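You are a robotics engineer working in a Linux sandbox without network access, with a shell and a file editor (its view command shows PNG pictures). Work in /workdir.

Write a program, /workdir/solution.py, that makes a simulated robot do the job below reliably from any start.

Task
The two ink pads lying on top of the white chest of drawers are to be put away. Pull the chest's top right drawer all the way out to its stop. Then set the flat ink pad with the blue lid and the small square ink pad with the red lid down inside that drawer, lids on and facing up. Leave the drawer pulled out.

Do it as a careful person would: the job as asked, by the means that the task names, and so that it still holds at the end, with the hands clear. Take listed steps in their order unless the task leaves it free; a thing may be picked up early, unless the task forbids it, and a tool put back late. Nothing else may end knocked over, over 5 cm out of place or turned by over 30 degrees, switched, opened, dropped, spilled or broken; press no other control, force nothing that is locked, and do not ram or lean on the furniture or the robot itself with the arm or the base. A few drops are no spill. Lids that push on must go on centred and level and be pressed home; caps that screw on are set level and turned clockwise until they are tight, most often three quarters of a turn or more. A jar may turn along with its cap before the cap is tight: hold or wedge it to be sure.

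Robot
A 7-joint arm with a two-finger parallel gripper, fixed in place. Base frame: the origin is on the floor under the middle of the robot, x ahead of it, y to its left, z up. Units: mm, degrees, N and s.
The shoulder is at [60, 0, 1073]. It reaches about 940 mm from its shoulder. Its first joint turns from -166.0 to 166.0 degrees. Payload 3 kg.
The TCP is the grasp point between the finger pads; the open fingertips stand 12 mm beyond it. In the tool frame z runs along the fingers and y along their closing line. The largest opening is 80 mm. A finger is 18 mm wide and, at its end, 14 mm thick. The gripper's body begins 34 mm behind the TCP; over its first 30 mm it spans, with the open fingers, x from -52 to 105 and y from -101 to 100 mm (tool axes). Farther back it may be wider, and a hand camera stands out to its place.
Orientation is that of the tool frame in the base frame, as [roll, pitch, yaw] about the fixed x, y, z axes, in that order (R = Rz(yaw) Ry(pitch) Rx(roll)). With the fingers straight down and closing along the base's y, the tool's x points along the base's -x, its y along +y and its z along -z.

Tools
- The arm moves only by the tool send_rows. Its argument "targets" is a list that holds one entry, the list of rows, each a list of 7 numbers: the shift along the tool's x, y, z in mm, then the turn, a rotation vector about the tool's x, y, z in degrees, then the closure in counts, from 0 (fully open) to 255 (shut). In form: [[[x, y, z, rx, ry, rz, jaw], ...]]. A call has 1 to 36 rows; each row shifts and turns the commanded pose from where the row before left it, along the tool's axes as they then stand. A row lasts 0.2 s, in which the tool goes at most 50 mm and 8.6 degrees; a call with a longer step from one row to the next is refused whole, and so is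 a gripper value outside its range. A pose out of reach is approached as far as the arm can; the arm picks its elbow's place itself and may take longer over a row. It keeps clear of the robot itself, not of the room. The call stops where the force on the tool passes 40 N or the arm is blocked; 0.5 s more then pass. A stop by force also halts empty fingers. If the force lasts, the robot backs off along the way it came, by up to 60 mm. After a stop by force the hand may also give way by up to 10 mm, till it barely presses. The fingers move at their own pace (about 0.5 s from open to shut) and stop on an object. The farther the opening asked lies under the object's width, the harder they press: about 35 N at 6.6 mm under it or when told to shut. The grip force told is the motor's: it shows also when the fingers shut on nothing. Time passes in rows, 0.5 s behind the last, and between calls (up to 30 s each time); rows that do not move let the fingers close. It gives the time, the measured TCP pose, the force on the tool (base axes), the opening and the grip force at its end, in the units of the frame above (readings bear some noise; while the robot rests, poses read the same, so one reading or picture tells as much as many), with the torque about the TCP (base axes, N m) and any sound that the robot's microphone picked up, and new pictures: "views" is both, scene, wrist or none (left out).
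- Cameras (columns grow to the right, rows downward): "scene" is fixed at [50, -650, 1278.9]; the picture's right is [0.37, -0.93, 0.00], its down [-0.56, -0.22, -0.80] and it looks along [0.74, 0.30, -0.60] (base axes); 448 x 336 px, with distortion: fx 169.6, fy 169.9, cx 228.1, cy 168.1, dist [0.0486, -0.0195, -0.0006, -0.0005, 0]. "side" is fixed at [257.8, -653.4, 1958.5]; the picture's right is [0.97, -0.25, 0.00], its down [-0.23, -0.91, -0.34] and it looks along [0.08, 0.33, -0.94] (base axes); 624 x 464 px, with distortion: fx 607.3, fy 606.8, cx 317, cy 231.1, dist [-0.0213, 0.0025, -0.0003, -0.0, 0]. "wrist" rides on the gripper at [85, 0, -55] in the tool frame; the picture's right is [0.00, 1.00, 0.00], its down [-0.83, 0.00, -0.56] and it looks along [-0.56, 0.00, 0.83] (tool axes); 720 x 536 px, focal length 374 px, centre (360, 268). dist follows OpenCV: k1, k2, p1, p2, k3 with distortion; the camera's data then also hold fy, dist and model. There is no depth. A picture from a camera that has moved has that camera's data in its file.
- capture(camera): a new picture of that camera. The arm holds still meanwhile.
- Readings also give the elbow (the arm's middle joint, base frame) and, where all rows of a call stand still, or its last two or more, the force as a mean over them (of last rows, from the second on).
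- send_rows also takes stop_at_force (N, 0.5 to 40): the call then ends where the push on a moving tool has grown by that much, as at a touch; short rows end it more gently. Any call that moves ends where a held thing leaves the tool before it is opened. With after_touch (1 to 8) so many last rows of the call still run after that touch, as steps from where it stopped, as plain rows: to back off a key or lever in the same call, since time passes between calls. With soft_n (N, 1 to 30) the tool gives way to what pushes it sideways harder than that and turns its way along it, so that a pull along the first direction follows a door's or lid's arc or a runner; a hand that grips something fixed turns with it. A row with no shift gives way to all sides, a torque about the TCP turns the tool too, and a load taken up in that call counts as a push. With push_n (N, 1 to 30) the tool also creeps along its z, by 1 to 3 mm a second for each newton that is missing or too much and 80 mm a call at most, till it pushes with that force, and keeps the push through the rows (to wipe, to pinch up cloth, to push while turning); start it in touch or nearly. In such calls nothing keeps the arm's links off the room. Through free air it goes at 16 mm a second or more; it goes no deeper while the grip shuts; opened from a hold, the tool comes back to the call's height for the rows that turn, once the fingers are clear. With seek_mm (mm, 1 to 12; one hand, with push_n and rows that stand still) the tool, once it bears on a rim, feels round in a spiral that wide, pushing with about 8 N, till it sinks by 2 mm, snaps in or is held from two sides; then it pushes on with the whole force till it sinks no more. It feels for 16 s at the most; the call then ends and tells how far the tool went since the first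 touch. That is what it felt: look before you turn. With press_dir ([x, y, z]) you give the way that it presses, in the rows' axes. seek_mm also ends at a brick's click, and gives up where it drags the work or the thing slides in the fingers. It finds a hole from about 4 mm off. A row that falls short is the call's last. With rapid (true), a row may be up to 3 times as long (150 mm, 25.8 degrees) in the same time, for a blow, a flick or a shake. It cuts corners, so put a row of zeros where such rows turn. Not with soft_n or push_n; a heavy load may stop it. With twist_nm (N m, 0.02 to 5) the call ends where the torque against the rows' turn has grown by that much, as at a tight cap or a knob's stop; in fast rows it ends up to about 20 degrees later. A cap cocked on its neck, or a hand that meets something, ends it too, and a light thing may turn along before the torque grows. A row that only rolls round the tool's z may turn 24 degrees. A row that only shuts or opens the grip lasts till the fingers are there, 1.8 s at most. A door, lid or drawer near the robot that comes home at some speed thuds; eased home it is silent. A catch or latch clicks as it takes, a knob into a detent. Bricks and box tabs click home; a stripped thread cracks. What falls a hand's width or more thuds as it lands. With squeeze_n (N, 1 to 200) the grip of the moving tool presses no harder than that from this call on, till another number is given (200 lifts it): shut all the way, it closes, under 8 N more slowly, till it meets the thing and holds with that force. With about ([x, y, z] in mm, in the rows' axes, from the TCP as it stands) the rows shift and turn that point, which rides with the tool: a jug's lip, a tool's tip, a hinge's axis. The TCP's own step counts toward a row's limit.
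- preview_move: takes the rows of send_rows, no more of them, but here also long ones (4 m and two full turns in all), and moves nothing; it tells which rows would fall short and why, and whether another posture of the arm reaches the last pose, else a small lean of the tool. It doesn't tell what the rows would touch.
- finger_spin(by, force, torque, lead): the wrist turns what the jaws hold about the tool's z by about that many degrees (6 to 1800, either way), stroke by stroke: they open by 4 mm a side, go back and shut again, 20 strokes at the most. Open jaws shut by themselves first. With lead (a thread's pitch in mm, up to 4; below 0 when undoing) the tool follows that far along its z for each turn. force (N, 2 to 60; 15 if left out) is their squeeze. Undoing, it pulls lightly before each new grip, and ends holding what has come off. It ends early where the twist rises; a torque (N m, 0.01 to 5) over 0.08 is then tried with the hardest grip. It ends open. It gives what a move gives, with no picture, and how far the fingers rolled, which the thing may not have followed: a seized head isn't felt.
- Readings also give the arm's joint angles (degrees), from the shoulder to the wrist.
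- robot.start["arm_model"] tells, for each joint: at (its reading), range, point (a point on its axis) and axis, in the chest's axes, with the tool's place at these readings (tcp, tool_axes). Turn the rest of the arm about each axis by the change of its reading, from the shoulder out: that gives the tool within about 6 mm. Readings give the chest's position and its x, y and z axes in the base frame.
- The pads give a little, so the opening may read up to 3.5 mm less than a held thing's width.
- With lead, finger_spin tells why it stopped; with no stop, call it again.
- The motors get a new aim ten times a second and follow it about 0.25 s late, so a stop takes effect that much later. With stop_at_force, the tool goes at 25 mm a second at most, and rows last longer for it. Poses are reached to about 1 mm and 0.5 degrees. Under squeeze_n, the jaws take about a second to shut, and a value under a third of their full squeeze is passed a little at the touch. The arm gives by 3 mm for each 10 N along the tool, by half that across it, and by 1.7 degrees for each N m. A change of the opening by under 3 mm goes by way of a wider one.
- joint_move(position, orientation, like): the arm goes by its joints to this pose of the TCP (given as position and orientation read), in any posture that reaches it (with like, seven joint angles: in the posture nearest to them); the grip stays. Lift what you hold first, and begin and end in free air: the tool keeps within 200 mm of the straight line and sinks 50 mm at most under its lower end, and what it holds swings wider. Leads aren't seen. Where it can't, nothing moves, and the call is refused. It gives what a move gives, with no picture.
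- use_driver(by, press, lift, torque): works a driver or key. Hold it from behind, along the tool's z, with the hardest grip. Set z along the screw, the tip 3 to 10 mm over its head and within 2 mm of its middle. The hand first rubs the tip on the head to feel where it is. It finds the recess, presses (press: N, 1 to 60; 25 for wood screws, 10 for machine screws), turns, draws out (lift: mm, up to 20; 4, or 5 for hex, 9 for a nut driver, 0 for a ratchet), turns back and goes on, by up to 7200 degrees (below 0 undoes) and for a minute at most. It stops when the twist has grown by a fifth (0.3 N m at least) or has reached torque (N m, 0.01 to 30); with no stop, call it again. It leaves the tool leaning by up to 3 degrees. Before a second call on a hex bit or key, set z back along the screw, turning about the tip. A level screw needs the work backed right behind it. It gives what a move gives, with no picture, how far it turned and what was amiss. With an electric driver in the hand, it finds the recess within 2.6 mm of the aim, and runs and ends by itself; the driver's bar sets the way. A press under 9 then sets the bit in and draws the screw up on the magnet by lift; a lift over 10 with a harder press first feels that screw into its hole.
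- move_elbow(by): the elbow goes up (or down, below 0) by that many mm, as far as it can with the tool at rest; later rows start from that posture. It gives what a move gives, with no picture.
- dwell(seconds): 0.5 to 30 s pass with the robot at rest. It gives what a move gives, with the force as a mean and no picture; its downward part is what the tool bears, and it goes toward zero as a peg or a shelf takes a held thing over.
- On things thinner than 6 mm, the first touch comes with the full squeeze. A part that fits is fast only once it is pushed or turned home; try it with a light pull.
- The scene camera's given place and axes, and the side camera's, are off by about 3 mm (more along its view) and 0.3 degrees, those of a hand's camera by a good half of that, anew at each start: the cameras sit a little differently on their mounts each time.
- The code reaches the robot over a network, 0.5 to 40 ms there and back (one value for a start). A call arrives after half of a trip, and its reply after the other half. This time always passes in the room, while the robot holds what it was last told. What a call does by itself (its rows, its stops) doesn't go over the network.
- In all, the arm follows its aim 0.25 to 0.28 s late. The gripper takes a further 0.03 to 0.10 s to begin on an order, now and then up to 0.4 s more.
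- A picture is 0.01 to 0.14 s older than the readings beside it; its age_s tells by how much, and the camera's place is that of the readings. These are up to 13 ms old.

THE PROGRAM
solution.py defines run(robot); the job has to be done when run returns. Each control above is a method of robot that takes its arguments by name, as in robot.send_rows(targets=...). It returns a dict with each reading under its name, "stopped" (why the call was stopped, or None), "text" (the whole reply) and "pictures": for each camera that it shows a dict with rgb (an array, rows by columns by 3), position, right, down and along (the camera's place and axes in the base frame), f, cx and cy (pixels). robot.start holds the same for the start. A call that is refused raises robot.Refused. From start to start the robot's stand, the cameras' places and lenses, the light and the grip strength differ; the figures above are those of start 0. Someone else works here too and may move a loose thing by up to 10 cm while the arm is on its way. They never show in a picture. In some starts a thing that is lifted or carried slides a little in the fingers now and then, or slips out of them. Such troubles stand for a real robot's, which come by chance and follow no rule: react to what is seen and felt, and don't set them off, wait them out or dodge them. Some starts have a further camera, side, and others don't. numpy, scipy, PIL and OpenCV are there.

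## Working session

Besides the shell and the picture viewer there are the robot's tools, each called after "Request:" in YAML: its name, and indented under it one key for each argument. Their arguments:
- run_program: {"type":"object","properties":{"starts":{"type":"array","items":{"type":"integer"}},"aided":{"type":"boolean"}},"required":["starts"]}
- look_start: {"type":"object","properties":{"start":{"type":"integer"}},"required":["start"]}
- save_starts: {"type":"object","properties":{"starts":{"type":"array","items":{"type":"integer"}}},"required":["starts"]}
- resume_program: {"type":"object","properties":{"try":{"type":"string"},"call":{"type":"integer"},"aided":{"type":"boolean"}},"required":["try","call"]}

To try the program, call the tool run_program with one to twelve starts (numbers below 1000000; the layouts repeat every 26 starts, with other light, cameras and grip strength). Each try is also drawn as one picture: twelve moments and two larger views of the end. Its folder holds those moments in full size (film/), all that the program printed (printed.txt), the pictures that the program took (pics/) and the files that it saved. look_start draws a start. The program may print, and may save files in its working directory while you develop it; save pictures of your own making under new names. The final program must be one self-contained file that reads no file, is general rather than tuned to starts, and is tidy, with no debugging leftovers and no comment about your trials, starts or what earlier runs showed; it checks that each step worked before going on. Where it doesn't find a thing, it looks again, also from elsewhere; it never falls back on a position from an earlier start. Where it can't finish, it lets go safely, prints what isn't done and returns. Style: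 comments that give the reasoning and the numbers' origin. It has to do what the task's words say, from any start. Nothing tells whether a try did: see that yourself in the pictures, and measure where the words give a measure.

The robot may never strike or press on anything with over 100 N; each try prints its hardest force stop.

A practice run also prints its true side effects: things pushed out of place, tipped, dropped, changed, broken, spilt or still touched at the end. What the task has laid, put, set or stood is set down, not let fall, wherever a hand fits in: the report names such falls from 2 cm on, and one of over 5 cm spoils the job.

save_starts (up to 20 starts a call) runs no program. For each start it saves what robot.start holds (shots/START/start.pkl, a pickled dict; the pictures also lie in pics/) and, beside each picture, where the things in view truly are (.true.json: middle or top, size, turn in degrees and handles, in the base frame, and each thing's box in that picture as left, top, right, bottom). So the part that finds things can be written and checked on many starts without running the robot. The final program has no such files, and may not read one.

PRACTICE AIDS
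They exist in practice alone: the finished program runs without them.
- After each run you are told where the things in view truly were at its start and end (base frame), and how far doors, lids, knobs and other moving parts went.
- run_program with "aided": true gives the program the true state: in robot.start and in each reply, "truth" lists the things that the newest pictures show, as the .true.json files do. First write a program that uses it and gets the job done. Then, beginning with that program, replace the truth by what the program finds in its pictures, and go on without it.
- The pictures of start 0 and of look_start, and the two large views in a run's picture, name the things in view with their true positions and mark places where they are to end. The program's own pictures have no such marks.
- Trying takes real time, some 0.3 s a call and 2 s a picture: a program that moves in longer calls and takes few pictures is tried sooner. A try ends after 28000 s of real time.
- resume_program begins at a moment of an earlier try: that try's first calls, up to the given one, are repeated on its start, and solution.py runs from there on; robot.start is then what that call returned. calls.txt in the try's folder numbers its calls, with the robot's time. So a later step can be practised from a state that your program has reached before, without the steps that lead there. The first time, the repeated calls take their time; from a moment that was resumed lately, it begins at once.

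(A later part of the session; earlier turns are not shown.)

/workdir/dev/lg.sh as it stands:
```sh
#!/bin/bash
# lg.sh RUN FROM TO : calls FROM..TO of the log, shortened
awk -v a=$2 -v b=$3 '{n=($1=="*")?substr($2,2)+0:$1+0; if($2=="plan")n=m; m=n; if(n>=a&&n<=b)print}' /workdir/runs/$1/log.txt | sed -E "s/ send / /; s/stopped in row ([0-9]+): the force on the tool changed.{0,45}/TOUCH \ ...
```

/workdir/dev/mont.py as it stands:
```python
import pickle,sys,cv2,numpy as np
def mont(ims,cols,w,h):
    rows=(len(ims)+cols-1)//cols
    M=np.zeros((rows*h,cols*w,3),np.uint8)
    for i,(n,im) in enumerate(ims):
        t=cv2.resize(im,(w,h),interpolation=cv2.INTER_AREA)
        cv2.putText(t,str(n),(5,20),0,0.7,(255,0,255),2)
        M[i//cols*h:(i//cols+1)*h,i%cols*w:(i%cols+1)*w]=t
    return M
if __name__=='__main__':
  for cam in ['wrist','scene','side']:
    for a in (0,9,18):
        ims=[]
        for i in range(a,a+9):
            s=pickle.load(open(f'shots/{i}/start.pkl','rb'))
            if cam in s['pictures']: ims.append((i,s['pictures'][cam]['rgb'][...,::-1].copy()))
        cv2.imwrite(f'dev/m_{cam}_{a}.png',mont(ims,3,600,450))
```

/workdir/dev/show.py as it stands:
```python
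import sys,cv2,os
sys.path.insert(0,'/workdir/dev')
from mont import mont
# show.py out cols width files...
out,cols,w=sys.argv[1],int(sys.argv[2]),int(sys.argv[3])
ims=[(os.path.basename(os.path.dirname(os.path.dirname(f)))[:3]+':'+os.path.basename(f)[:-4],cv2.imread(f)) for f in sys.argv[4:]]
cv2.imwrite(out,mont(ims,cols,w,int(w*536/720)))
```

Request:
run_program:
  starts: [212,313,414,515,616,717,818,919,1021,1122,1229,1325]
  aided: false

```text
start 212: the program ran to its end; ended at 210 s after 113 calls; force stops 0; side effects: none; picture: runs/034_start212/film.png
truly, at the start (base frame, mm): top right craft chest drawer middle [490.0, -680.0, 735.0], slid to 0.0 (shut 0.0, open 343.0); blue ink pad middle [681.0, -341.0, 867.0], turned -135.0 degrees; red ink cube middle [488.0, -530.0, 867.0], turned -135.0 degrees; red ink cube lid middle [488.0, -530.0, 874.0], turned -135.0 degrees
truly, at the end (base frame, mm): top right craft chest drawer middle [248.0, -437.0, 735.0], slid to 342.9 (shut 0.0, open 343.0); blue ink pad middle [262.0, -349.0, 707.0], turned -45.0 degrees; top right craft chest drawer inside top [288.0, -477.0, 699.0], turned -135.0 degrees; red ink cube lid middle [206.0, -427.0, 713.0], turned -135.0 degrees; blue ink pad lid middle [262.0, -349.0, 713.0], turned -45.0 degrees; orange ink pad lid middle [235.0, -509.0, 713.0], turned -138.0 degrees; pink ink pad lid middle [321.0, -423.0, 713.0], turned -132.0 degrees; kitchen scale tare button middle [352.0, -690.0, 879.0], slid to -0.0 (shut 0.0, open 2.0); orange ink pad middle [235.0, -509.0, 707.0], turned -138.0 degrees; pink ink pad middle [321.0, -423.0, 707.0], turned -132.0 degrees; purple ink pad lid middle [305.0, -580.0, 713.0], turned -132.0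 degrees; brown ink pad lid middle [392.0, -493.0, 713.0], turned -135.0 degrees; purple ink pad middle [305.0, -580.0, 707.0], turned -132.0 degrees; brown ink pad middle [392.0, -493.0, 707.0], turned -135.0 degrees; kitchen scale middle [453.0, -707.0, 869.0], turned -132.0 degrees; bundle of envelopes middle [629.0, -516.0, 867.0], turned -131.0 degrees
truly, parts that move: top right craft chest drawer slides from 0 (shut) to 343 (open) mm: 0 at the start, 0 to 343 on the way, 342.9 at the end; kitchen scale tare button slides from 0 (shut) to 2 (open) mm: -0 at the start, -0 to -0 on the way, -0 at the end; second right craft chest drawer slides from 0 (shut) to 343 (open) mm: 0 at the start, 0 to 0 on the way, 0 at the end; stamp press lid turns from 0 (shut) to 178 (open) degrees: -0 at the start, -0 to -0 on the way, -0 at the end; top left craft chest drawer slides from 0 (shut) to 343 (open) mm: 0 at the start, 0 to 0 on the way, 0 at the end; third right craft chest drawer slides from 0 (shut) to 343 (open) mm: 0 at the start, 0 to 0 on the way, 0 at the end; second left craft chest drawer slides from 0 (shut) to 343 (open) mm: 0 at the start, 0 to 0 on the way, 0 at the end
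Both ink pads lie in the drawer, and the drawer is out at its stop.

start 313: the program ran to its end; ended at 294 s after 166 calls; force stops 0; side effects: none; picture: runs/034_start313/film.png
truly, at the start (base frame, mm): top right craft chest drawer middle [715.0, 596.0, 735.0], slid to 0.0 (shut 0.0, open 343.0); blue ink pad middle [376.0, 787.0, 867.0], turned -45.0 degrees; red ink cube middle [565.0, 594.0, 867.0], turned -45.0 degrees; blue ink pad lid middle [376.0, 787.0, 874.0], turned -45.0 degrees; red ink cube lid middle [565.0, 594.0, 874.0], turned -45.0 degrees
truly, at the end (base frame, mm): top right craft chest drawer middle [472.0, 354.0, 735.0], slid to 342.8 (shut 0.0, open 343.0); blue ink pad middle [384.0, 364.0, 707.0], turned 45.0 degrees; top right craft chest drawer inside top [513.0, 394.0, 699.0], turned -45.0 degrees; red ink cube lid middle [452.0, 299.0, 713.0], turned -45.0 degrees; blue ink pad lid middle [384.0, 364.0, 713.0], turned 45.0 degrees; orange ink pad lid middle [544.0, 341.0, 713.0], turned -48.0 degrees; pink ink pad lid middle [458.0, 427.0, 713.0], turned -42.0 degrees; kitchen scale tare button middle [726.0, 458.0, 879.0], slid to -0.0 (shut 0.0, open 2.0); orange ink pad middle [544.0, 341.0, 707.0], turned -48.0 degrees; pink ink pad middle [458.0, 427.0, 707.0], turned -42.0 degrees; purple ink pad lid middle [615.0, 412.0, 713.0], turned -42.0 degrees; brown ink pad lid middle [529.0, 498.0, 713.0], turned -45.0 degrees; purple ink pad middle [615.0, 412.0, 707.0], turned -42.0 degrees; brown ink pad middle [529.0, 498.0, 707.0], turned -45.0 degrees; kitchen scale middle [742.0, 559.0, 869.0], turned -42.0 degrees; bundle of envelopes middle [552.0, 736.0, 867.0], turned -40.0 degrees
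truly, parts that move: top right craft chest drawer slides from 0 (shut) to 343 (open) mm: 0 at the start, 0 to 343 on the way, 342.8 at the end; kitchen scale tare button slides from 0 (shut) to 2 (open) mm: -0 at the start, -0 to -0 on the way, -0 at the end; second right craft chest drawer slides from 0 (shut) to 343 (open) mm: 0 at the start, 0 to 0 on the way, 0 at the end; stamp press lid turns from 0 (shut) to 178 (open) degrees: -0 at the start, -0 to -0 on the way, -0 at the end; top left craft chest drawer slides from 0 (shut) to 343 (open) mm: 0 at the start, 0 to 0 on the way, 0 at the end; third right craft chest drawer slides from 0 (shut) to 343 (open) mm: 0 at the start, 0 to 0 on the way, 0 at the end; second left craft chest drawer slides from 0 (shut) to 343 (open) mm: 0 at the start, 0 to 0 on the way, 0 at the end
Both ink pads lie in the drawer, and the drawer is out at its stop.

start 414: the program ran to its end; ended at 246 s after 147 calls; force stops 0; side effects: none; picture: runs/034_start414/film.png
truly, at the start (base frame, mm): top right craft chest drawer middle [715.0, 596.0, 735.0], slid to 0.0 (shut 0.0, open 343.0); blue ink pad middle [376.0, 787.0, 867.0], turned -45.0 degrees; red ink cube middle [566.0, 594.0, 867.0], turned -45.0 degrees
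truly, at the end (base frame, mm): top right craft chest drawer middle [472.0, 354.0, 735.0], slid to 342.9 (shut 0.0, open 343.0); blue ink pad middle [386.0, 372.0, 707.0], turned 45.0 degrees; top right craft chest drawer inside top [513.0, 394.0, 699.0], turned -45.0 degrees; red ink cube middle [451.0, 303.0, 707.0], turned -45.0 degrees; red ink cube lid middle [451.0, 303.0, 713.0], turned -45.0 degrees; blue ink pad lid middle [386.0, 372.0, 713.0], turned 45.0 degrees; orange ink pad lid middle [544.0, 341.0, 713.0], turned -48.0 degrees; pink ink pad lid middle [458.0, 427.0, 713.0], turned -42.0 degrees; kitchen scale tare button middle [726.0, 458.0, 879.0], slid to -0.0 (shut 0.0, open 2.0); orange ink pad middle [544.0, 341.0, 707.0], turned -48.0 degrees; pink ink pad middle [458.0, 427.0, 707.0], turned -42.0 degrees; purple ink pad lid middle [615.0, 411.0, 713.0], turned -42.0 degrees; brown ink pad lid middle [529.0, 498.0, 713.0], turned -45.0 degrees; purple ink pad middle [615.0, 411.0, 707.0], turned -42.0 degrees; brown ink pad middle [529.0, 498.0, 707.0], turned -45.0 degrees; kitchen scale middle [742.0, 559.0, 869.0], turned -42.0 degrees
truly, parts that move: top right craft chest drawer slides from 0 (shut) to 343 (open) mm: 0 at the start, 0 to 343 on the way, 342.9 at the end; kitchen scale tare button slides from 0 (shut) to 2 (open) mm: -0 at the start, -0 to -0 on the way, -0 at the end; second right craft chest drawer slides from 0 (shut) to 343 (open) mm: 0 at the start, 0 to 0 on the way, 0 at the end; stamp press lid turns from 0 (shut) to 178 (open) degrees: -0 at the start, -0 to -0 on the way, -0 at the end; top left craft chest drawer slides from 0 (shut) to 343 (open) mm: 0 at the start, 0 to 0 on the way, 0 at the end; third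 right craft chest drawer slides from 0 (shut) to 343 (open) mm: 0 at the start, 0 to 0 on the way, 0 at the end; second left craft chest drawer slides from 0 (shut) to 343 (open) mm: 0 at the start, 0 to 0 on the way, 0 at the end
Both ink pads lie in the drawer, and the drawer is out at its stop.

start 515: the program ran to its end; ended at 238 s after 132 calls; force stops 0; side effects: none; picture: runs/034_start515/film.png
truly, at the start (base frame, mm): top right craft chest drawer middle [715.0, 596.0, 735.0], slid to 0.0 (shut 0.0, open 343.0); blue ink pad middle [376.0, 787.0, 867.0], turned -45.0 degrees
truly, at the end (base frame, mm): top right craft chest drawer middle [472.0, 354.0, 735.0], slid to 342.9 (shut 0.0, open 343.0); blue ink pad middle [384.0, 367.0, 707.0], turned 45.0 degrees; top right craft chest drawer inside top [513.0, 394.0, 699.0], turned -45.0 degrees; red ink cube lid middle [456.0, 301.0, 713.0], turned -45.0 degrees; blue ink pad lid middle [384.0, 367.0, 713.0], turned 45.0 degrees; orange ink pad lid middle [544.0, 341.0, 713.0], turned -48.0 degrees; pink ink pad lid middle [458.0, 427.0, 713.0], turned -42.0 degrees; kitchen scale tare button middle [726.0, 458.0, 879.0], slid to -0.0 (shut 0.0, open 2.0); orange ink pad middle [544.0, 341.0, 707.0], turned -48.0 degrees; pink ink pad middle [458.0, 427.0, 707.0], turned -42.0 degrees; purple ink pad lid middle [615.0, 411.0, 713.0], turned -42.0 degrees; brown ink pad lid middle [529.0, 498.0, 713.0], turned -45.0 degrees; purple ink pad middle [615.0, 411.0, 707.0], turned -42.0 degrees; brown ink pad middle [529.0, 498.0, 707.0], turned -45.0 degrees; kitchen scale middle [742.0, 559.0, 869.0], turned -42.0 degrees; bundle of envelopes middle [552.0, 735.0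, 867.0], turned -41.0 degrees
truly, parts that move: top right craft chest drawer slides from 0 (shut) to 343 (open) mm: 0 at the start, 0 to 343 on the way, 342.9 at the end; kitchen scale tare button slides from 0 (shut) to 2 (open) mm: -0 at the start, -0 to -0 on the way, -0 at the end; second right craft chest drawer slides from 0 (shut) to 343 (open) mm: 0 at the start, 0 to 0 on the way, 0 at the end; stamp press lid turns from 0 (shut) to 178 (open) degrees: -0 at the start, -0 to -0 on the way, -0 at the end; top left craft chest drawer slides from 0 (shut) to 343 (open) mm: 0 at the start, 0 to 0 on the way, 0 at the end; third right craft chest drawer slides from 0 (shut) to 343 (open) mm: 0 at the start, 0 to 0 on the way, 0 at the end; second left craft chest drawer slides from 0 (shut) to 343 (open) mm: 0 at the start, 0 to 0 on the way, 0 at the end
Both ink pads lie in the drawer, and the drawer is out at its stop.

start 616: the program ran to its end; ended at 210 s after 115 calls; force stops 0; side effects: none; picture: runs/034_start616/film.png
truly, at the start (base frame, mm): top right craft chest drawer middle [827.0, -84.0, 735.0], slid to 0.0 (shut 0.0, open 343.0); blue ink pad middle [722.0, 290.0, 867.0], turned -90.0 degrees; red ink cube middle [720.0, 20.0, 867.0], turned -90.0 degrees; kitchen scale tare button middle [737.0, -189.0, 879.0], slid to -0.0 (shut 0.0, open 2.0); red ink cube lid middle [720.0, 20.0, 874.0], turned -90.0 degrees; kitchen scale middle [820.0, -130.0, 869.0], turned -87.0 degrees; gift box lid middle [575.0, -460.0, 816.0], turned -84.0 degrees; gift box middle [575.0, -460.0, 800.0], turned -84.0 degrees
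truly, at the end (base frame, mm): top right craft chest drawer middle [484.0, -84.0, 735.0], slid to 342.9 (shut 0.0, open 343.0); blue ink pad middle [429.0, -11.0, 707.0], turned 0.0 degrees; top right craft chest drawer inside top [541.0, -84.0, 699.0], turned -90.0 degrees; red ink cube lid middle [450.0, -107.0, 713.0], turned -90.0 degrees; blue ink pad lid middle [429.0, -11.0, 713.0], turned 0.0 degrees; orange ink pad lid middle [526.0, -144.0, 713.0], turned -93.0 degrees; pink ink pad lid middle [526.0, -22.0, 713.0], turned -87.0 degrees; kitchen scale tare button middle [737.0, -189.0, 879.0], slid to -0.0 (shut 0.0, open 2.0); orange ink pad middle [526.0, -144.0, 707.0], turned -93.0 degrees; pink ink pad middle [526.0, -22.0, 707.0], turned -87.0 degrees; purple ink pad lid middle [626.0, -144.0, 713.0], turned -87.0 degrees; brown ink pad lid middle [626.0, -22.0, 713.0], turned -90.0 degrees; purple ink pad middle [626.0, -144.0, 707.0], turned -87.0 degrees; brown ink pad middle [626.0, -22.0, 707.0], turned -90.0 degrees; kitchen scale middle [820.0, -130.0, 869.0], turned -87.0 degrees; bundle of envelopes middle [810.0, 130.0, 867.0], turned -86.0 degrees
truly, parts that move: top right craft chest drawer slides from 0 (shut) to 343 (open) mm: 0 at the start, 0 to 343 on the way, 342.9 at the end; kitchen scale tare button slides from 0 (shut) to 2 (open) mm: -0 at the start, -0 to -0 on the way, -0 at the end; second right craft chest drawer slides from 0 (shut) to 343 (open) mm: 0 at the start, 0 to 0 on the way, 0 at the end; stamp press lid turns from 0 (shut) to 178 (open) degrees: -0 at the start, -0 to -0 on the way, -0 at the end; top left craft chest drawer slides from 0 (shut) to 343 (open) mm: 0 at the start, 0 to 0 on the way, 0 at the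 end; third right craft chest drawer slides from 0 (shut) to 343 (open) mm: 0 at the start, 0 to 0 on the way, 0 at the end; spray bottle trigger turns from 0 (shut) to 20 (open) degrees: -0 at the start, -0 to -0 on the way, -0 at the end; second left craft chest drawer slides from 0 (shut) to 343 (open) mm: 0 at the start, 0 to 0 on the way, 0 at the end
Both ink pads lie in the drawer, and the drawer is out at its stop.

start 717: the program ran to its end; ended at 229 s after 129 calls; force stops 0; side effects: none; picture: runs/034_start717/film.png
truly, at the start (base frame, mm): top right craft chest drawer middle [680.0, 561.0, 735.0], slid to 0.0 (shut 0.0, open 343.0); gift box lid middle [767.0, 117.0, 816.0], turned -39.0 degrees; gift box middle [767.0, 117.0, 800.0], turned -39.0 degrees; green ink pad lid middle [742.0, -106.0, 794.0], turned -45.0 degrees; spray button middle [887.0, 4.0, 892.0], slid to -0.0 (shut 0.0, open 6.0); green ink pad middle [742.0, -106.0, 787.0], turned -45.0 degrees
truly, at the end (base frame, mm): top right craft chest drawer middle [437.0, 318.0, 735.0], slid to 343.0 (shut 0.0, open 343.0); blue ink pad middle [351.0, 331.0, 707.0], turned 45.0 degrees; top right craft chest drawer inside top [477.0, 359.0, 699.0], turned -45.0 degrees; red ink cube lid middle [415.0, 262.0, 713.0], turned -45.0 degrees; blue ink pad lid middle [351.0, 331.0, 713.0], turned 45.0 degrees; orange ink pad lid middle [509.0, 305.0, 713.0], turned -48.0 degrees; pink ink pad lid middle [423.0, 392.0, 713.0], turned -42.0 degrees; kitchen scale tare button middle [690.0, 423.0, 879.0], slid to -0.0 (shut 0.0, open 2.0); orange ink pad middle [509.0, 305.0, 707.0], turned -48.0 degrees; pink ink pad middle [423.0, 392.0, 707.0],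 turned -42.0 degrees; purple ink pad lid middle [580.0, 376.0, 713.0], turned -42.0 degrees; brown ink pad lid middle [494.0, 462.0, 713.0], turned -45.0 degrees; purple ink pad middle [580.0, 376.0, 707.0], turned -42.0 degrees; brown ink pad middle [494.0, 462.0, 707.0], turned -45.0 degrees; kitchen scale middle [707.0, 523.0, 869.0], turned -42.0 degrees; bundle of envelopes middle [516.0, 700.0, 867.0], turned -41.0 degrees
truly, parts that move: top right craft chest drawer slides from 0 (shut) to 343 (open) mm: 0 at the start, 0 to 343 on the way, 343 at the end; spray button slides from 0 (shut) to 6 (open) mm: -0 at the start, -0 to -0 on the way, -0 at the end; kitchen scale tare button slides from 0 (shut) to 2 (open) mm: -0 at the start, -0 to -0 on the way, -0 at the end; second right craft chest drawer slides from 0 (shut) to 343 (open) mm: 0 at the start, 0 to 0 on the way, 0 at the end; stamp press lid turns from 0 (shut) to 178 (open) degrees: -0 at the start, -0 to -0 on the way, -0 at the end; top left craft chest drawer slides from 0 (shut) to 343 (open) mm: 0 at the start, 0 to 0 on the way, 0 at the end; third right craft chest drawer slides from 0 (shut) to 343 (open) mm: 0 at the start, 0 to 0 on the way, 0 at the end; second left craft chest drawer slides from 0 (shut) to 343 (open) mm: 0 at the start, 0 to 0 on the way, 0 at the end
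Both ink pads lie in the drawer, and the drawer is out at its stop.

start 818: the program ran to its end; ended at 208 s after 117 calls; force stops 0; side effects: none; picture: runs/034_start818/film.png
truly, at the start (base frame, mm): top right craft chest drawer middle [490.0, -680.0, 735.0], slid to 0.0 (shut 0.0, open 343.0); blue ink pad middle [681.0, -341.0, 867.0], turned -135.0 degrees; red ink cube middle [488.0, -530.0, 867.0], turned -135.0 degrees; blue ink pad lid middle [681.0, -341.0, 874.0], turned -135.0 degrees; red ink cube lid middle [488.0, -530.0, 874.0], turned -135.0 degrees
truly, at the end (base frame, mm): top right craft chest drawer middle [248.0, -437.0, 735.0], slid to 342.9 (shut 0.0, open 343.0); blue ink pad middle [258.0, -350.0, 707.0], turned -45.0 degrees; top right craft chest drawer inside top [288.0, -477.0, 699.0], turned -135.0 degrees; red ink cube middle [209.0, -435.0, 707.0], turned -135.0 degrees; red ink cube lid middle [209.0, -435.0, 713.0], turned -135.0 degrees; blue ink pad lid middle [258.0, -350.0, 713.0], turned -45.0 degrees; orange ink pad lid middle [235.0, -509.0, 713.0], turned -138.0 degrees; pink ink pad lid middle [321.0, -423.0, 713.0], turned -132.0 degrees; kitchen scale tare button middle [352.0, -690.0, 879.0], slid to -0.0 (shut 0.0, open 2.0); orange ink pad middle [235.0, -509.0, 707.0], turned -138.0 degrees; pink ink pad middle [321.0, -423.0, 707.0], turned -132.0 degrees; purple ink pad lid middle [306.0, -580.0, 713.0], turned -132.0 degrees; brown ink pad lid middle [392.0, -493.0, 713.0], turned -135.0 degrees; purple ink pad middle [306.0, -580.0, 707.0], turned -132.0 degrees; brown ink pad middle [392.0, -493.0, 707.0], turned -135.0 degrees; kitchen scale middle [453.0, -707.0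, 869.0], turned -132.0 degrees
truly, parts that move: top right craft chest drawer slides from 0 (shut) to 343 (open) mm: 0 at the start, 0 to 343 on the way, 342.9 at the end; kitchen scale tare button slides from 0 (shut) to 2 (open) mm: -0 at the start, -0 to -0 on the way, -0 at the end; second right craft chest drawer slides from 0 (shut) to 343 (open) mm: 0 at the start, 0 to 0 on the way, 0 at the end; stamp press lid turns from 0 (shut) to 178 (open) degrees: -0 at the start, -0 to -0 on the way, -0 at the end; top left craft chest drawer slides from 0 (shut) to 343 (open) mm: 0 at the start, 0 to 0 on the way, 0 at the end; third right craft chest drawer slides from 0 (shut) to 343 (open) mm: 0 at the start, 0 to 0 on the way, 0 at the end; spray bottle trigger turns from 0 (shut) to 20 (open) degrees: -0 at the start, -0 to -0 on the way, -0 at the end; second left craft chest drawer slides from 0 (shut) to 343 (open) mm: 0 at the start, 0 to 0 on the way, 0 at the end
Both ink pads lie in the drawer, and the drawer is out at its stop.

start 919: the program ran to its end; ended at 254 s after 139 calls; force stops 0; side effects: ink red tipped; envelopes was pushed out of place; ink red was dropped, not set down; picture: runs/034_start919/film.png
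truly, at the start (base frame, mm): top right craft chest drawer middle [715.0, 596.0, 735.0], slid to 0.0 (shut 0.0, open 343.0); blue ink pad middle [376.0, 787.0, 867.0], turned -45.0 degrees; red ink cube middle [566.0, 594.0, 867.0], turned -45.0 degrees; red ink cube lid middle [566.0, 594.0, 874.0], turned -45.0 degrees; kitchen scale tare button middle [726.0, 458.0, 879.0], slid to -0.0 (shut 0.0, open 2.0)
truly, at the end (base frame, mm): top right craft chest drawer middle [472.0, 354.0, 735.0], slid to 343.0 (shut 0.0, open 343.0); blue ink pad middle [380.0, 366.0, 707.0], turned 45.0 degrees; top right craft chest drawer inside top [513.0, 394.0, 699.0], turned -45.0 degrees; red ink cube middle [524.0, 409.0, 718.0], turned -105.0 degrees; blue ink pad lid middle [380.0, 366.0, 713.0], turned 45.0 degrees; red ink cube lid middle [518.0, 410.0, 718.0], turned -105.0 degrees; pink ink pad lid middle [457.0, 427.0, 713.0], turned -42.0 degrees; orange ink pad lid middle [546.0, 338.0, 713.0], turned -50.0 degrees; kitchen scale tare button middle [726.0, 458.0, 879.0], slid to -0.0 (shut 0.0, open 2.0); pink ink pad middle [457.0, 427.0, 707.0], turned -42.0 degrees; orange ink pad middle [546.0, 338.0, 707.0], turned -50.0 degrees; purple ink pad lid middle [615.0, 411.0, 713.0], turned -42.0 degrees; brown ink pad lid middle [530.0, 499.0, 713.0], turned -44.0 degrees; purple ink pad middle [615.0, 411.0, 707.0], turned -42.0 degrees; brown ink pad middle [530.0, 499.0, 707.0], turned -44.0 degrees; kitchen scale middle [743.0, 559.0, 869.0], turned -42.0 degrees
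truly, parts that move: top right craft chest drawer slides from 0 (shut) to 343 (open) mm: 0 at the start, 0 to 343 on the way, 343 at the end; kitchen scale tare button slides from 0 (shut) to 2 (open) mm: -0 at the start, -0 to -0 on the way, -0 at the end; second right craft chest drawer slides from 0 (shut) to 343 (open) mm: 0 at the start, 0 to 0 on the way, 0 at the end; stamp press lid turns from 0 (shut) to 178 (open) degrees: -0 at the start, -0 to -0 on the way, -0 at the end; top left craft chest drawer slides from 0 (shut) to 343 (open) mm: 0 at the start, 0 to 0 on the way, 0 at the end; third right craft chest drawer slides from 0 (shut) to 343 (open) mm: 0 at the start, 0 to 0 on the way, 0 at the end; spray bottle trigger turns from 0 (shut) to 20 (open) degrees: -0 at the start, -0 to -0 on the way, -0 at the end; second left craft chest drawer slides from 0 (shut) to 343 (open) mm: 0 at the start, 0 to 0 on the way, 0 at the end
Trying again: a move was stopped: stopped in row 10: the held thing left the tool; the commanded pose is now the measured one.
Going on without it: the red ink pad was not found lying lid up.
Going on without it: the red ink pad was not found lying lid up.
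Not done: putting the red ink pad away.

start 1021: the program ran to its end; ended at 250 s after 144 calls; force stops 0; side effects: none; picture: runs/034_start1021/film.png
truly, at the start (base frame, mm): top right craft chest drawer middle [609.0, 632.0, 735.0], slid to 0.0 (shut 0.0, open 343.0); blue ink pad middle [270.0, 822.0, 867.0], turned -45.0 degrees; red ink cube middle [459.0, 630.0, 867.0], turned -45.0 degrees
truly, at the end (base frame, mm): top right craft chest drawer middle [366.0, 389.0, 735.0], slid to 342.9 (shut 0.0, open 343.0); blue ink pad middle [280.0, 403.0, 707.0], turned 45.0 degrees; top right craft chest drawer inside top [406.0, 429.0, 699.0], turned -45.0 degrees; red ink cube middle [351.0, 345.0, 707.0], turned -45.0 degrees; red ink cube lid middle [351.0, 345.0, 713.0], turned -45.0 degrees; blue ink pad lid middle [280.0, 403.0, 713.0], turned 45.0 degrees; orange ink pad lid middle [438.0, 376.0, 713.0], turned -48.0 degrees; pink ink pad lid middle [352.0, 463.0, 713.0], turned -42.0 degrees; kitchen scale tare button middle [620.0, 494.0, 879.0], slid to -0.0 (shut 0.0, open 2.0); orange ink pad middle [438.0, 376.0, 707.0], turned -48.0 degrees; pink ink pad middle [352.0, 463.0, 707.0], turned -42.0 degrees; purple ink pad lid middle [509.0, 447.0, 713.0], turned -42.0 degrees; brown ink pad lid middle [423.0, 533.0, 713.0], turned -45.0 degrees; purple ink pad middle [509.0, 447.0, 707.0], turned -42.0 degrees; brown ink pad middle [423.0, 533.0, 707.0], turned -45.0 degrees; kitchen scale middle [636.0, 594.0, 869.0], turned -42.0 degrees
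truly, parts that move: top right craft chest drawer slides from 0 (shut) to 343 (open) mm: 0 at the start, 0 to 343 on the way, 342.9 at the end; kitchen scale tare button slides from 0 (shut) to 2 (open) mm: -0 at the start, -0 to -0 on the way, -0 at the end; second right craft chest drawer slides from 0 (shut) to 343 (open) mm: 0 at the start, 0 to 0 on the way, 0 at the end; top left craft chest drawer slides from 0 (shut) to 343 (open) mm: 0 at the start, 0 to 0 on the way, 0 at the end; third right craft chest drawer slides from 0 (shut) to 343 (open) mm: 0 at the start, 0 to 0 on the way, 0 at the end; stamp press lid turns from 0 (shut) to 178 (open) degrees: -0 at the start, -0 to -0 on the way, -0 at the end; spray bottle trigger turns from 0 (shut) to 20 (open) degrees: -0 at the start, -0 to -0 on the way, -0 at the end; second left craft chest drawer slides from 0 (shut) to 343 (open) mm: 0 at the start, 0 to 0 on the way, 0 at the end
Both ink pads lie in the drawer, and the drawer is out at its stop.

start 1122: the program ran to its end; ended at 268 s after 149 calls; force stops 0; side effects: none; picture: runs/034_start1122/film.png
truly, at the start (base frame, mm): top right craft chest drawer middle [490.0, -680.0, 735.0], slid to 0.0 (shut 0.0, open 343.0); blue ink pad middle [681.0, -341.0, 867.0], turned -135.0 degrees; red ink cube middle [488.0, -530.0, 867.0], turned -135.0 degrees; kitchen scale tare button middle [352.0, -690.0, 879.0], slid to -0.0 (shut 0.0, open 2.0); red ink cube lid middle [488.0, -530.0, 874.0], turned -135.0 degrees; gift box lid middle [46.0, -767.0, 816.0], turned -129.0 degrees
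truly, at the end (base frame, mm): top right craft chest drawer middle [248.0, -437.0, 735.0], slid to 342.9 (shut 0.0, open 343.0); blue ink pad middle [262.0, -349.0, 707.0], turned -45.0 degrees; top right craft chest drawer inside top [288.0, -477.0, 699.0], turned -135.0 degrees; red ink cube middle [191.0, -418.0, 707.0], turned -135.0 degrees; red ink cube lid middle [191.0, -418.0, 713.0], turned -135.0 degrees; blue ink pad lid middle [262.0, -349.0, 713.0], turned -45.0 degrees; orange ink pad lid middle [235.0, -509.0, 713.0], turned -138.0 degrees; pink ink pad lid middle [321.0, -423.0, 713.0], turned -132.0 degrees; kitchen scale tare button middle [352.0, -690.0, 879.0], slid to -0.0 (shut 0.0, open 2.0); orange ink pad middle [235.0, -509.0, 707.0], turned -138.0 degrees; pink ink pad middle [321.0, -423.0, 707.0], turned -132.0 degrees; purple ink pad lid middle [305.0, -580.0, 713.0], turned -132.0 degrees; brown ink pad lid middle [392.0, -494.0, 713.0], turned -135.0 degrees; purple ink pad middle [305.0, -580.0, 707.0], turned -132.0 degrees; brown ink pad middle [392.0, -494.0, 707.0], turned -135.0 degrees; kitchen scale middle [453.0, -707.0, 869.0], turned -132.0 degrees
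truly, parts that move: top right craft chest drawer slides from 0 (shut) to 343 (open) mm: 0 at the start, 0 to 343 on the way, 342.9 at the end; kitchen scale tare button slides from 0 (shut) to 2 (open) mm: -0 at the start, -0 to -0 on the way, -0 at the end; second right craft chest drawer slides from 0 (shut) to 343 (open) mm: 0 at the start, 0 to 0 on the way, 0 at the end; stamp press lid turns from 0 (shut) to 178 (open) degrees: -0 at the start, -0 to -0 on the way, -0 at the end; top left craft chest drawer slides from 0 (shut) to 343 (open) mm: 0 at the start, 0 to 0 on the way, 0 at the end; third right craft chest drawer slides from 0 (shut) to 343 (open) mm: 0 at the start, 0 to 0 on the way, 0 at the end; second left craft chest drawer slides from 0 (shut) to 343 (open) mm: 0 at the start, 0 to 0 on the way, 0 at the end
Trying again: a move was stopped: stopped in row 2: the held thing left the tool; the commanded pose is now the measured one.
Trying again: a move was stopped: stopped in row 2: the held thing left the tool; the commanded pose is now the measured one.
Both ink pads lie in the drawer, and the drawer is out at its stop.

start 1229: the program ran to its end; ended at 249 s after 151 calls; force stops 0; side effects: none; picture: runs/034_start1229/film.png
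truly, at the start (base frame, mm): top right craft chest drawer middle [609.0, 632.0, 735.0], slid to 0.0 (shut 0.0, open 343.0); blue ink pad middle [270.0, 822.0, 867.0], turned -45.0 degrees; red ink cube middle [459.0, 630.0, 867.0], turned -45.0 degrees; red ink cube lid middle [459.0, 630.0, 874.0], turned -45.0 degrees; blue ink pad lid middle [270.0, 822.0, 874.0], turned -45.0 degrees; bundle of envelopes middle [445.0, 771.0, 867.0], turned -41.0 degrees
truly, at the end (base frame, mm): top right craft chest drawer middle [366.0, 389.0, 735.0], slid to 343.0 (shut 0.0, open 343.0); blue ink pad middle [277.0, 404.0, 707.0], turned 45.0 degrees; top right craft chest drawer inside top [406.0, 429.0, 699.0], turned -45.0 degrees; red ink cube lid middle [356.0, 344.0, 713.0], turned -45.0 degrees; blue ink pad lid middle [277.0, 404.0, 713.0], turned 45.0 degrees; orange ink pad lid middle [438.0, 376.0, 713.0], turned -48.0 degrees; pink ink pad lid middle [352.0, 463.0, 713.0], turned -42.0 degrees; kitchen scale tare button middle [620.0, 494.0, 879.0], slid to -0.0 (shut 0.0, open 2.0); orange ink pad middle [438.0, 376.0, 707.0], turned -48.0 degrees; pink ink pad middle [352.0, 463.0, 707.0], turned -42.0 degrees; purple ink pad lid middle [509.0, 447.0, 713.0], turned -42.0 degrees; brown ink pad lid middle [423.0, 533.0, 713.0], turned -45.0 degrees; purple ink pad middle [509.0, 447.0, 707.0], turned -42.0 degrees; brown ink pad middle [423.0, 533.0, 707.0], turned -45.0 degrees; kitchen scale middle [636.0, 594.0, 869.0], turned -42.0 degrees; bundle of envelopes middle [446.0, 770.0, 867.0], turned -40.0 degrees
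truly, parts that move: top right craft chest drawer slides from 0 (shut) to 343 (open) mm: 0 at the start, 0 to 343 on the way, 343 at the end; kitchen scale tare button slides from 0 (shut) to 2 (open) mm: -0 at the start, -0 to -0 on the way, -0 at the end; second right craft chest drawer slides from 0 (shut) to 343 (open) mm: 0 at the start, 0 to 0 on the way, 0 at the end; top left craft chest drawer slides from 0 (shut) to 343 (open) mm: 0 at the start, 0 to 0 on the way, 0 at the end; third right craft chest drawer slides from 0 (shut) to 343 (open) mm: 0 at the start, 0 to 0 on the way, 0 at the end; stamp press lid turns from 0 (shut) to 178 (open) degrees: -0 at the start, -0 to -0 on the way, -0 at the end; second left craft chest drawer slides from 0 (shut) to 343 (open) mm: 0 at the start, 0 to 0 on the way, 0 at the end
Both ink pads lie in the drawer, and the drawer is out at its stop.

start 1325: the program ran to its end; ended at 230 s after 129 calls; force stops 0; side effects: none; picture: runs/034_start1325/film.png
truly, at the start (base frame, mm): top right craft chest drawer middle [750.0, 561.0, 735.0], slid to 0.0 (shut 0.0, open 343.0); blue ink pad middle [411.0, 752.0, 867.0], turned -45.0 degrees
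truly, at the end (base frame, mm): top right craft chest drawer middle [508.0, 319.0, 735.0], slid to 343.0 (shut 0.0, open 343.0); blue ink pad middle [419.0, 336.0, 707.0], turned 45.0 degrees; top right craft chest drawer inside top [548.0, 359.0, 699.0], turned -45.0 degrees; red ink cube middle [490.0, 270.0, 707.0], turned -45.0 degrees; red ink cube lid middle [490.0, 270.0, 713.0], turned -45.0 degrees; blue ink pad lid middle [420.0, 336.0, 713.0], turned 45.0 degrees; pink ink pad lid middle [493.0, 392.0, 713.0], turned -42.0 degrees; orange ink pad lid middle [580.0, 306.0, 713.0], turned -48.0 degrees; kitchen scale tare button middle [761.0, 423.0, 879.0], slid to -0.0 (shut 0.0, open 2.0); pink ink pad middle [493.0, 392.0, 707.0], turned -42.0 degrees; orange ink pad middle [580.0, 306.0, 707.0], turned -48.0 degrees; brown ink pad lid middle [564.0, 463.0, 713.0], turned -45.0 degrees; purple ink pad lid middle [650.0, 376.0, 713.0], turned -42.0 degrees; brown ink pad middle [564.0, 463.0, 707.0], turned -45.0 degrees; purple ink pad middle [650.0, 376.0, 707.0], turned -42.0 degrees; kitchen scale middle [778.0, 524.0, 869.0], turned -42.0 degrees
truly, parts that move: top right craft chest drawer slides from 0 (shut) to 343 (open) mm: 0 at the start, 0 to 343 on the way, 343 at the end; kitchen scale tare button slides from 0 (shut) to 2 (open) mm: -0 at the start, -0 to -0 on the way, -0 at the end; second right craft chest drawer slides from 0 (shut) to 343 (open) mm: 0 at the start, 0 to 0 on the way, 0 at the end; stamp press lid turns from 0 (shut) to 178 (open) degrees: -0 at the start, -0 to -0 on the way, -0 at the end; top left craft chest drawer slides from 0 (shut) to 343 (open) mm: 0 at the start, 0 to 0 on the way, 0 at the end; third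 right craft chest drawer slides from 0 (shut) to 343 (open) mm: 0 at the start, 0 to 0 on the way, 0 at the end; second left craft chest drawer slides from 0 (shut) to 343 (open) mm: 0 at the start, 0 to 0 on the way, 0 at the end
Both ink pads lie in the drawer, and the drawer is out at its stop.
```

View /workdir/runs/034_start919/film.png

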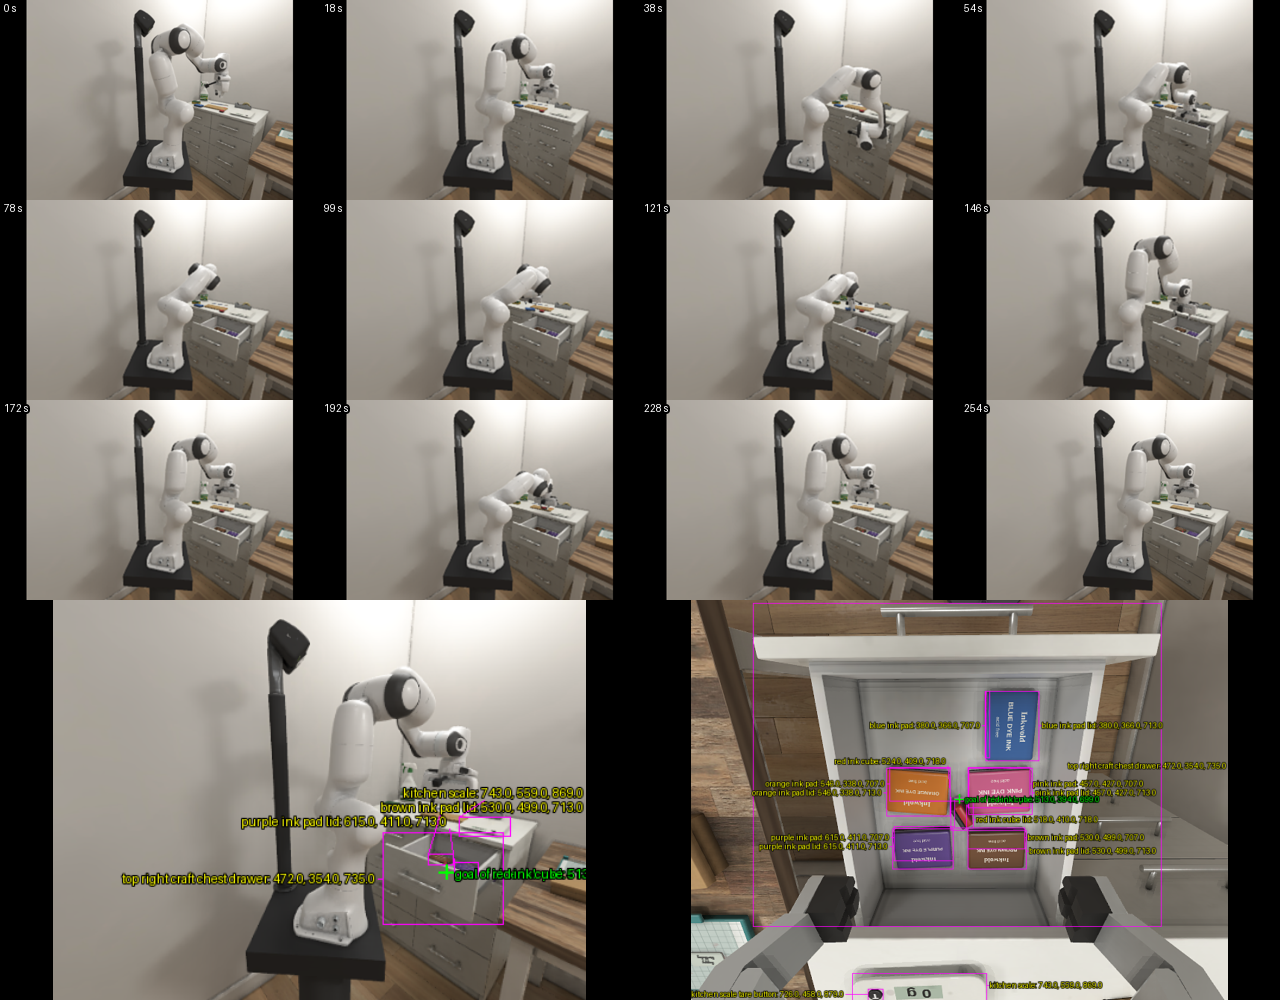

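```bash
cd /workdir/runs/034_start919/pics && ls *wrist.png | tr '\n' ' '; python3 ../../../dev/show.py /workdir/dev/v.png 5 340 $(ls *wrist.png | sed -n '4,28p')
```

```text
000_wrist.png 003_wrist.png 006_wrist.png 008_wrist.png 011_wrist.png 029_wrist.png 044_wrist.png 048_wrist.png 050_wrist.png 065_wrist.png 069_wrist.png 072_wrist.png 081_wrist.png 088_wrist.png 095_wrist.png 109_wrist.png 113_wrist.png 116_wrist.png 118_wrist.png 128_wrist.png 137_wrist.png 142_wrist.png 144_wrist.png 147_wrist.png 149_wrist.png 151_wrist.png 154_wrist.png 157_wrist.png 159_wrist.png 162_wrist.png 164_wrist.png 166_wrist.png 168_wrist.png 
```

View /workdir/dev/v.png

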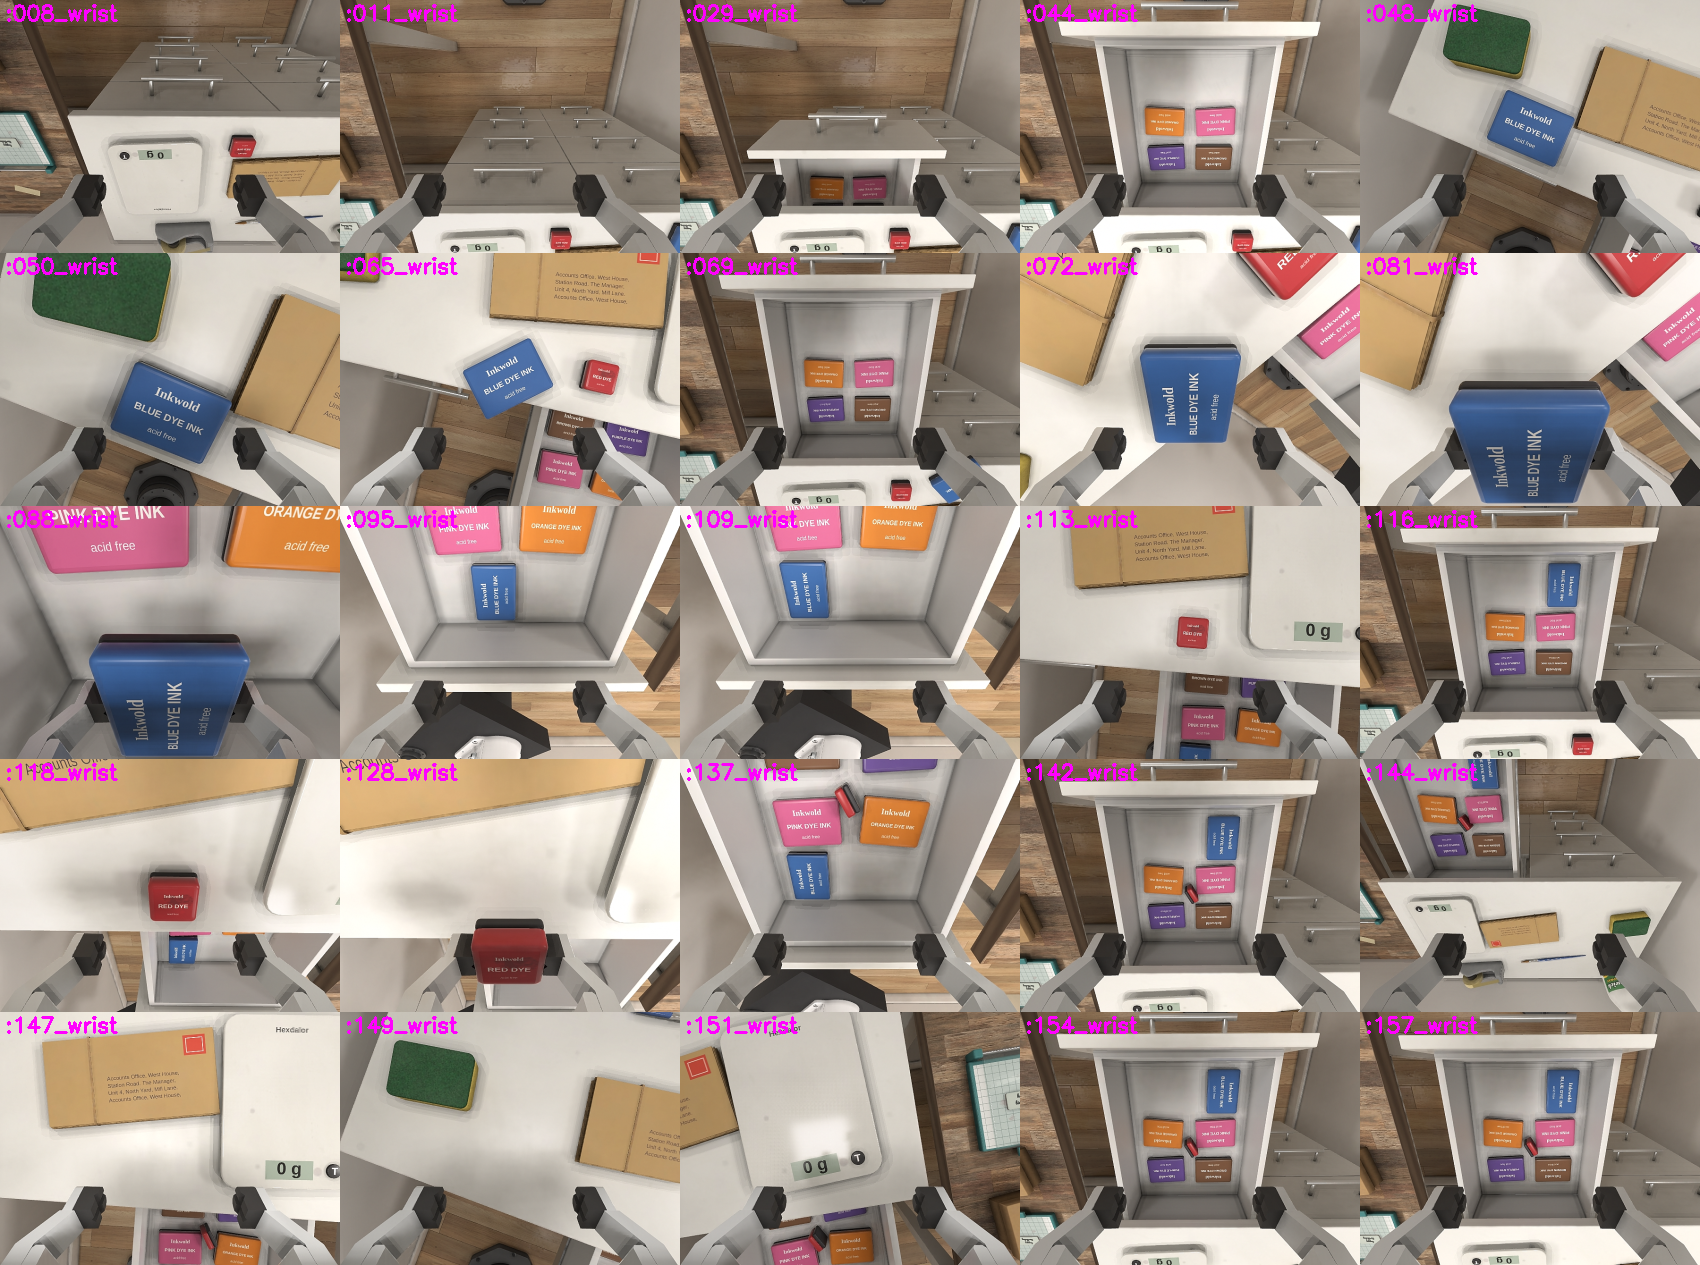

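```bash
cd /workdir && grep -l "left the tool" runs/*/printed.txt runs/*/log.txt 2>/dev/null | xargs -n1 dirname | sort -u | tr '\n' ' '; echo; for f in $(grep -l "left the tool" runs/*/log.txt); do n=$(grep -E "^[0-9]+ .*left the tool" $f | awk '{print $1}'); for k in $n; do echo "== $f $k"; dev/lg.sh $(basename $(dirname $f)) $((k-3)) $((k+1)) "s/ q\[.*e\[[^]]*\]//; s/; the commanded[^[]*//; s/ \[(blue|red) lid[^]]*\]\]//g; s/ F\[[^]]*\]//" | grep -v "^\*" | cut -c1-190; done; done | head -150
```

```text
runs/009_start7 runs/013_start2 runs/014_start5 runs/014_start8 runs/015_start18 runs/015_start23 runs/016_start18 runs/021_start100 runs/021_start105 runs/034_start1122 runs/034_start919 
== runs/009_start7/log.txt 82
79 2 t142.4 p[ -28.3 -197.4 900.2] op 79.9 [blue [ -28.6 -204.8 867. ]] [red [ -55.4 -102.9 867. ]]
80 9 feel4 t144.7 p[ -28.7 -197.4 874.4] op 79.9 [blue [ -28.6 -204.8 867. ]] [red [ -55.4 -102.9 867. ]]
81 1 t146.2 p[ -28.2 -197.3 874. ] op 67.2 [blue [ -27.9 -205.5 868. ]] [red [ -55.4 -102.9 867. ]]
82 2 t148.1 p[ -28.5 -197. 915.2] op 0.0 stopped in row 2: the held thing left the tool[blue [ -28.6 -206.2 867. ]] [red [ -55.4 -102.9 867. ]]
83 1 t149.2 p[ -28.5 -197. 915.2] op 80.2 [blue [ -28.6 -206.2 867. ]] [red [ -55.4 -102.9 867. ]]
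== runs/009_start7/log.txt 125
122 2 t217.6 p[ -55. -103.4 900.6] op 53.8 [blue [231.8 -68. 707. ]] [red [ -55.4 -102.9 867. ]]
123 9 feel4 t219.9 p[ -55.3 -102.1 873.4] op 53.8 [blue [231.8 -68. 707. ]] [red [ -55.4 -102.9 867. ]]
124 1 t221.4 p[ -55.4 -102.2 873.5] op 38.0 [blue [231.8 -68. 707. ]] [red [ -56.1 -102.2 868. ]]
125 2 t223.3 p[ -55.4 -102.2 914.6] op 0.3 stopped in row 2: the held thing left the tool[blue [231.8 -68. 707. ]] [red [ -55.4 -101.5 867. ]]
126 1 t224.4 p[ -55.4 -102.2 914.6] op 80.1 [blue [231.8 -68. 707. ]] [red [ -55.4 -101.5 867. ]]
== runs/014_start5/log.txt 118
115 2 t202.5 p[ -54.8 -105.3 913.4] op 37.6 [blue [234.3 -73. 707. ]] [red [ -54.9 -105.2 908. ]]
116 1 look t203.2 p[ -54.9 -105.2 913.4] op 37.6 [red [ -54.9 -105.2 908. ]]
117 5 t204.8 p[-54.3 24.2 915. ] op 0.0 [red [-57.7 -60. 867. ]]
118 10 t205.6 p[-54.8 25.9 915.9] op 0.0 stopped in row 1: the held thing left the tool[red [-57.7 -60. 867. ]]
119 1 t206.3 p[-54.5 25.3 928.1] op 0.0 [red [-57.7 -60. 867. ]]
== runs/014_start8/log.txt 47
44 11 feel3 t86.7 p[ -56.8 -366.6 872.4] op 80.1 TOUCH 11 blue [ -58.3 -374.3 867. ]]
45 1 t87.4 p[ -56.7 -367.4 873.3] op 80.1 [blue [ -58.3 -374.3 867. ]]
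46 1 t88.8 p[ -56.6 -367.5 873.4] op 67.6 [blue [ -56.9 -374.3 867. ]]
47 2 t90.6 p[ -56. -367.3 913.9] op 0.0 stopped in row 2: the held thing left the tool[blue [ -55.5 -374.3 867. ]]
48 1 t91.3 p[ -55.5 -367. 929.4] op 0.0 [blue [ -55.5 -374.3 867. ]]
== runs/015_start18/log.txt 52
49 1 t93.2 p[ -57.4 -368.1 873.2] op 67.6 [blue [ -56.9 -375.1 867. ]]
50 2 t94.2 p[ -57. -368. 913.6] op 67.6 [blue [ -56.9 -375.1 908. ]]
51 1 look t94.9 p[ -57. -368.2 913.5] op 67.6 [blue [ -56.9 -375.1 908. ]]
52 12 t97.6 p[ -56.8 -105.3 913.6] op 0.0 stopped in row 11: the held thing left the tool[blue [ -50.8 -231.1 876. ]]
53 1 t98.3 p[ -56.2 -110.2 929.7] op 0.0 [blue [ -50.8 -231.1 876. ]]
== runs/015_start23/log.txt 61
58 11 feel3 t102.5 p[ -48.8 -366.5 872.3] op 79.5 TOUCH 11 blue [ -49.2 -374. 867. ]]
59 1 t103.3 p[ -48.8 -366.7 873.4] op 79.6 [blue [ -49.2 -374. 867. ]]
60 1 t104.7 p[ -48.8 -366.7 873.4] op 67.6 [blue [ -49.2 -374. 867. ]]
61 2 t106.6 p[ -49.3 -366.9 914.2] op 0.0 stopped in row 2: the held thing left the tool[blue [ -50.6 -375.4 867. ]]
62 1 t107.3 p[ -49.4 -366.7 929.9] op 0.0 [blue [ -50.6 -375.4 867. ]]
== runs/015_start23/log.txt 115
112 1 t194.2 p[ -53.3 -104.5 873.8] op 37.5 [blue [233.3 -72.5 707. ]] [red [ -54.4 -104.6 868. ]]
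113 2 t195.2 p[ -53.9 -104.4 914.2] op 37.5 [blue [233.3 -72.5 707. ]] [red [ -55.1 -103.9 908. ]]
114 1 look t195.9 p[ -54.1 -104.7 914.2] op 37.5 [blue [233.3 -72.5 707. ]] [red [ -55.8 -104.6 908. ]]
115 5 t198.1 p[-53.9 24.2 912.5] op 0.0 stopped in row 5: the held thing left the tool[blue [233.3 -72.5 707. ]] [red [-56. -9.9 885. ]]
116 1 t198.9 p[-53.6 24.2 930.5] op 0.0 [blue [233.3 -72.5 707. ]] [red [-56. -9.9 885. ]]
== runs/016_start18/log.txt 16
13 2 t94.2 p[ -58.3 -369.3 913.1] op 67.6 [blue [ -58. -377.2 907. ]]
14 1 look t94.9 p[ -58.4 -369.5 913.2] op 67.6 [blue [ -58. -377.2 907. ]]
15 5 t96.5 p[ -47.9 -245.7 913.6] op 57.1 [blue [ -38.9 -237.2 874. ]]
16 1 t97.6 p[ -50.4 -247. 912.7] op 0.2 stopped in row 1: the held thing left the tool[blue [ -38.9 -236.2 874. ]]
17 1 t98.4 p[ -50.3 -246.4 929.8] op 0.2 [blue [ -38.9 -236.2 874. ]]
```

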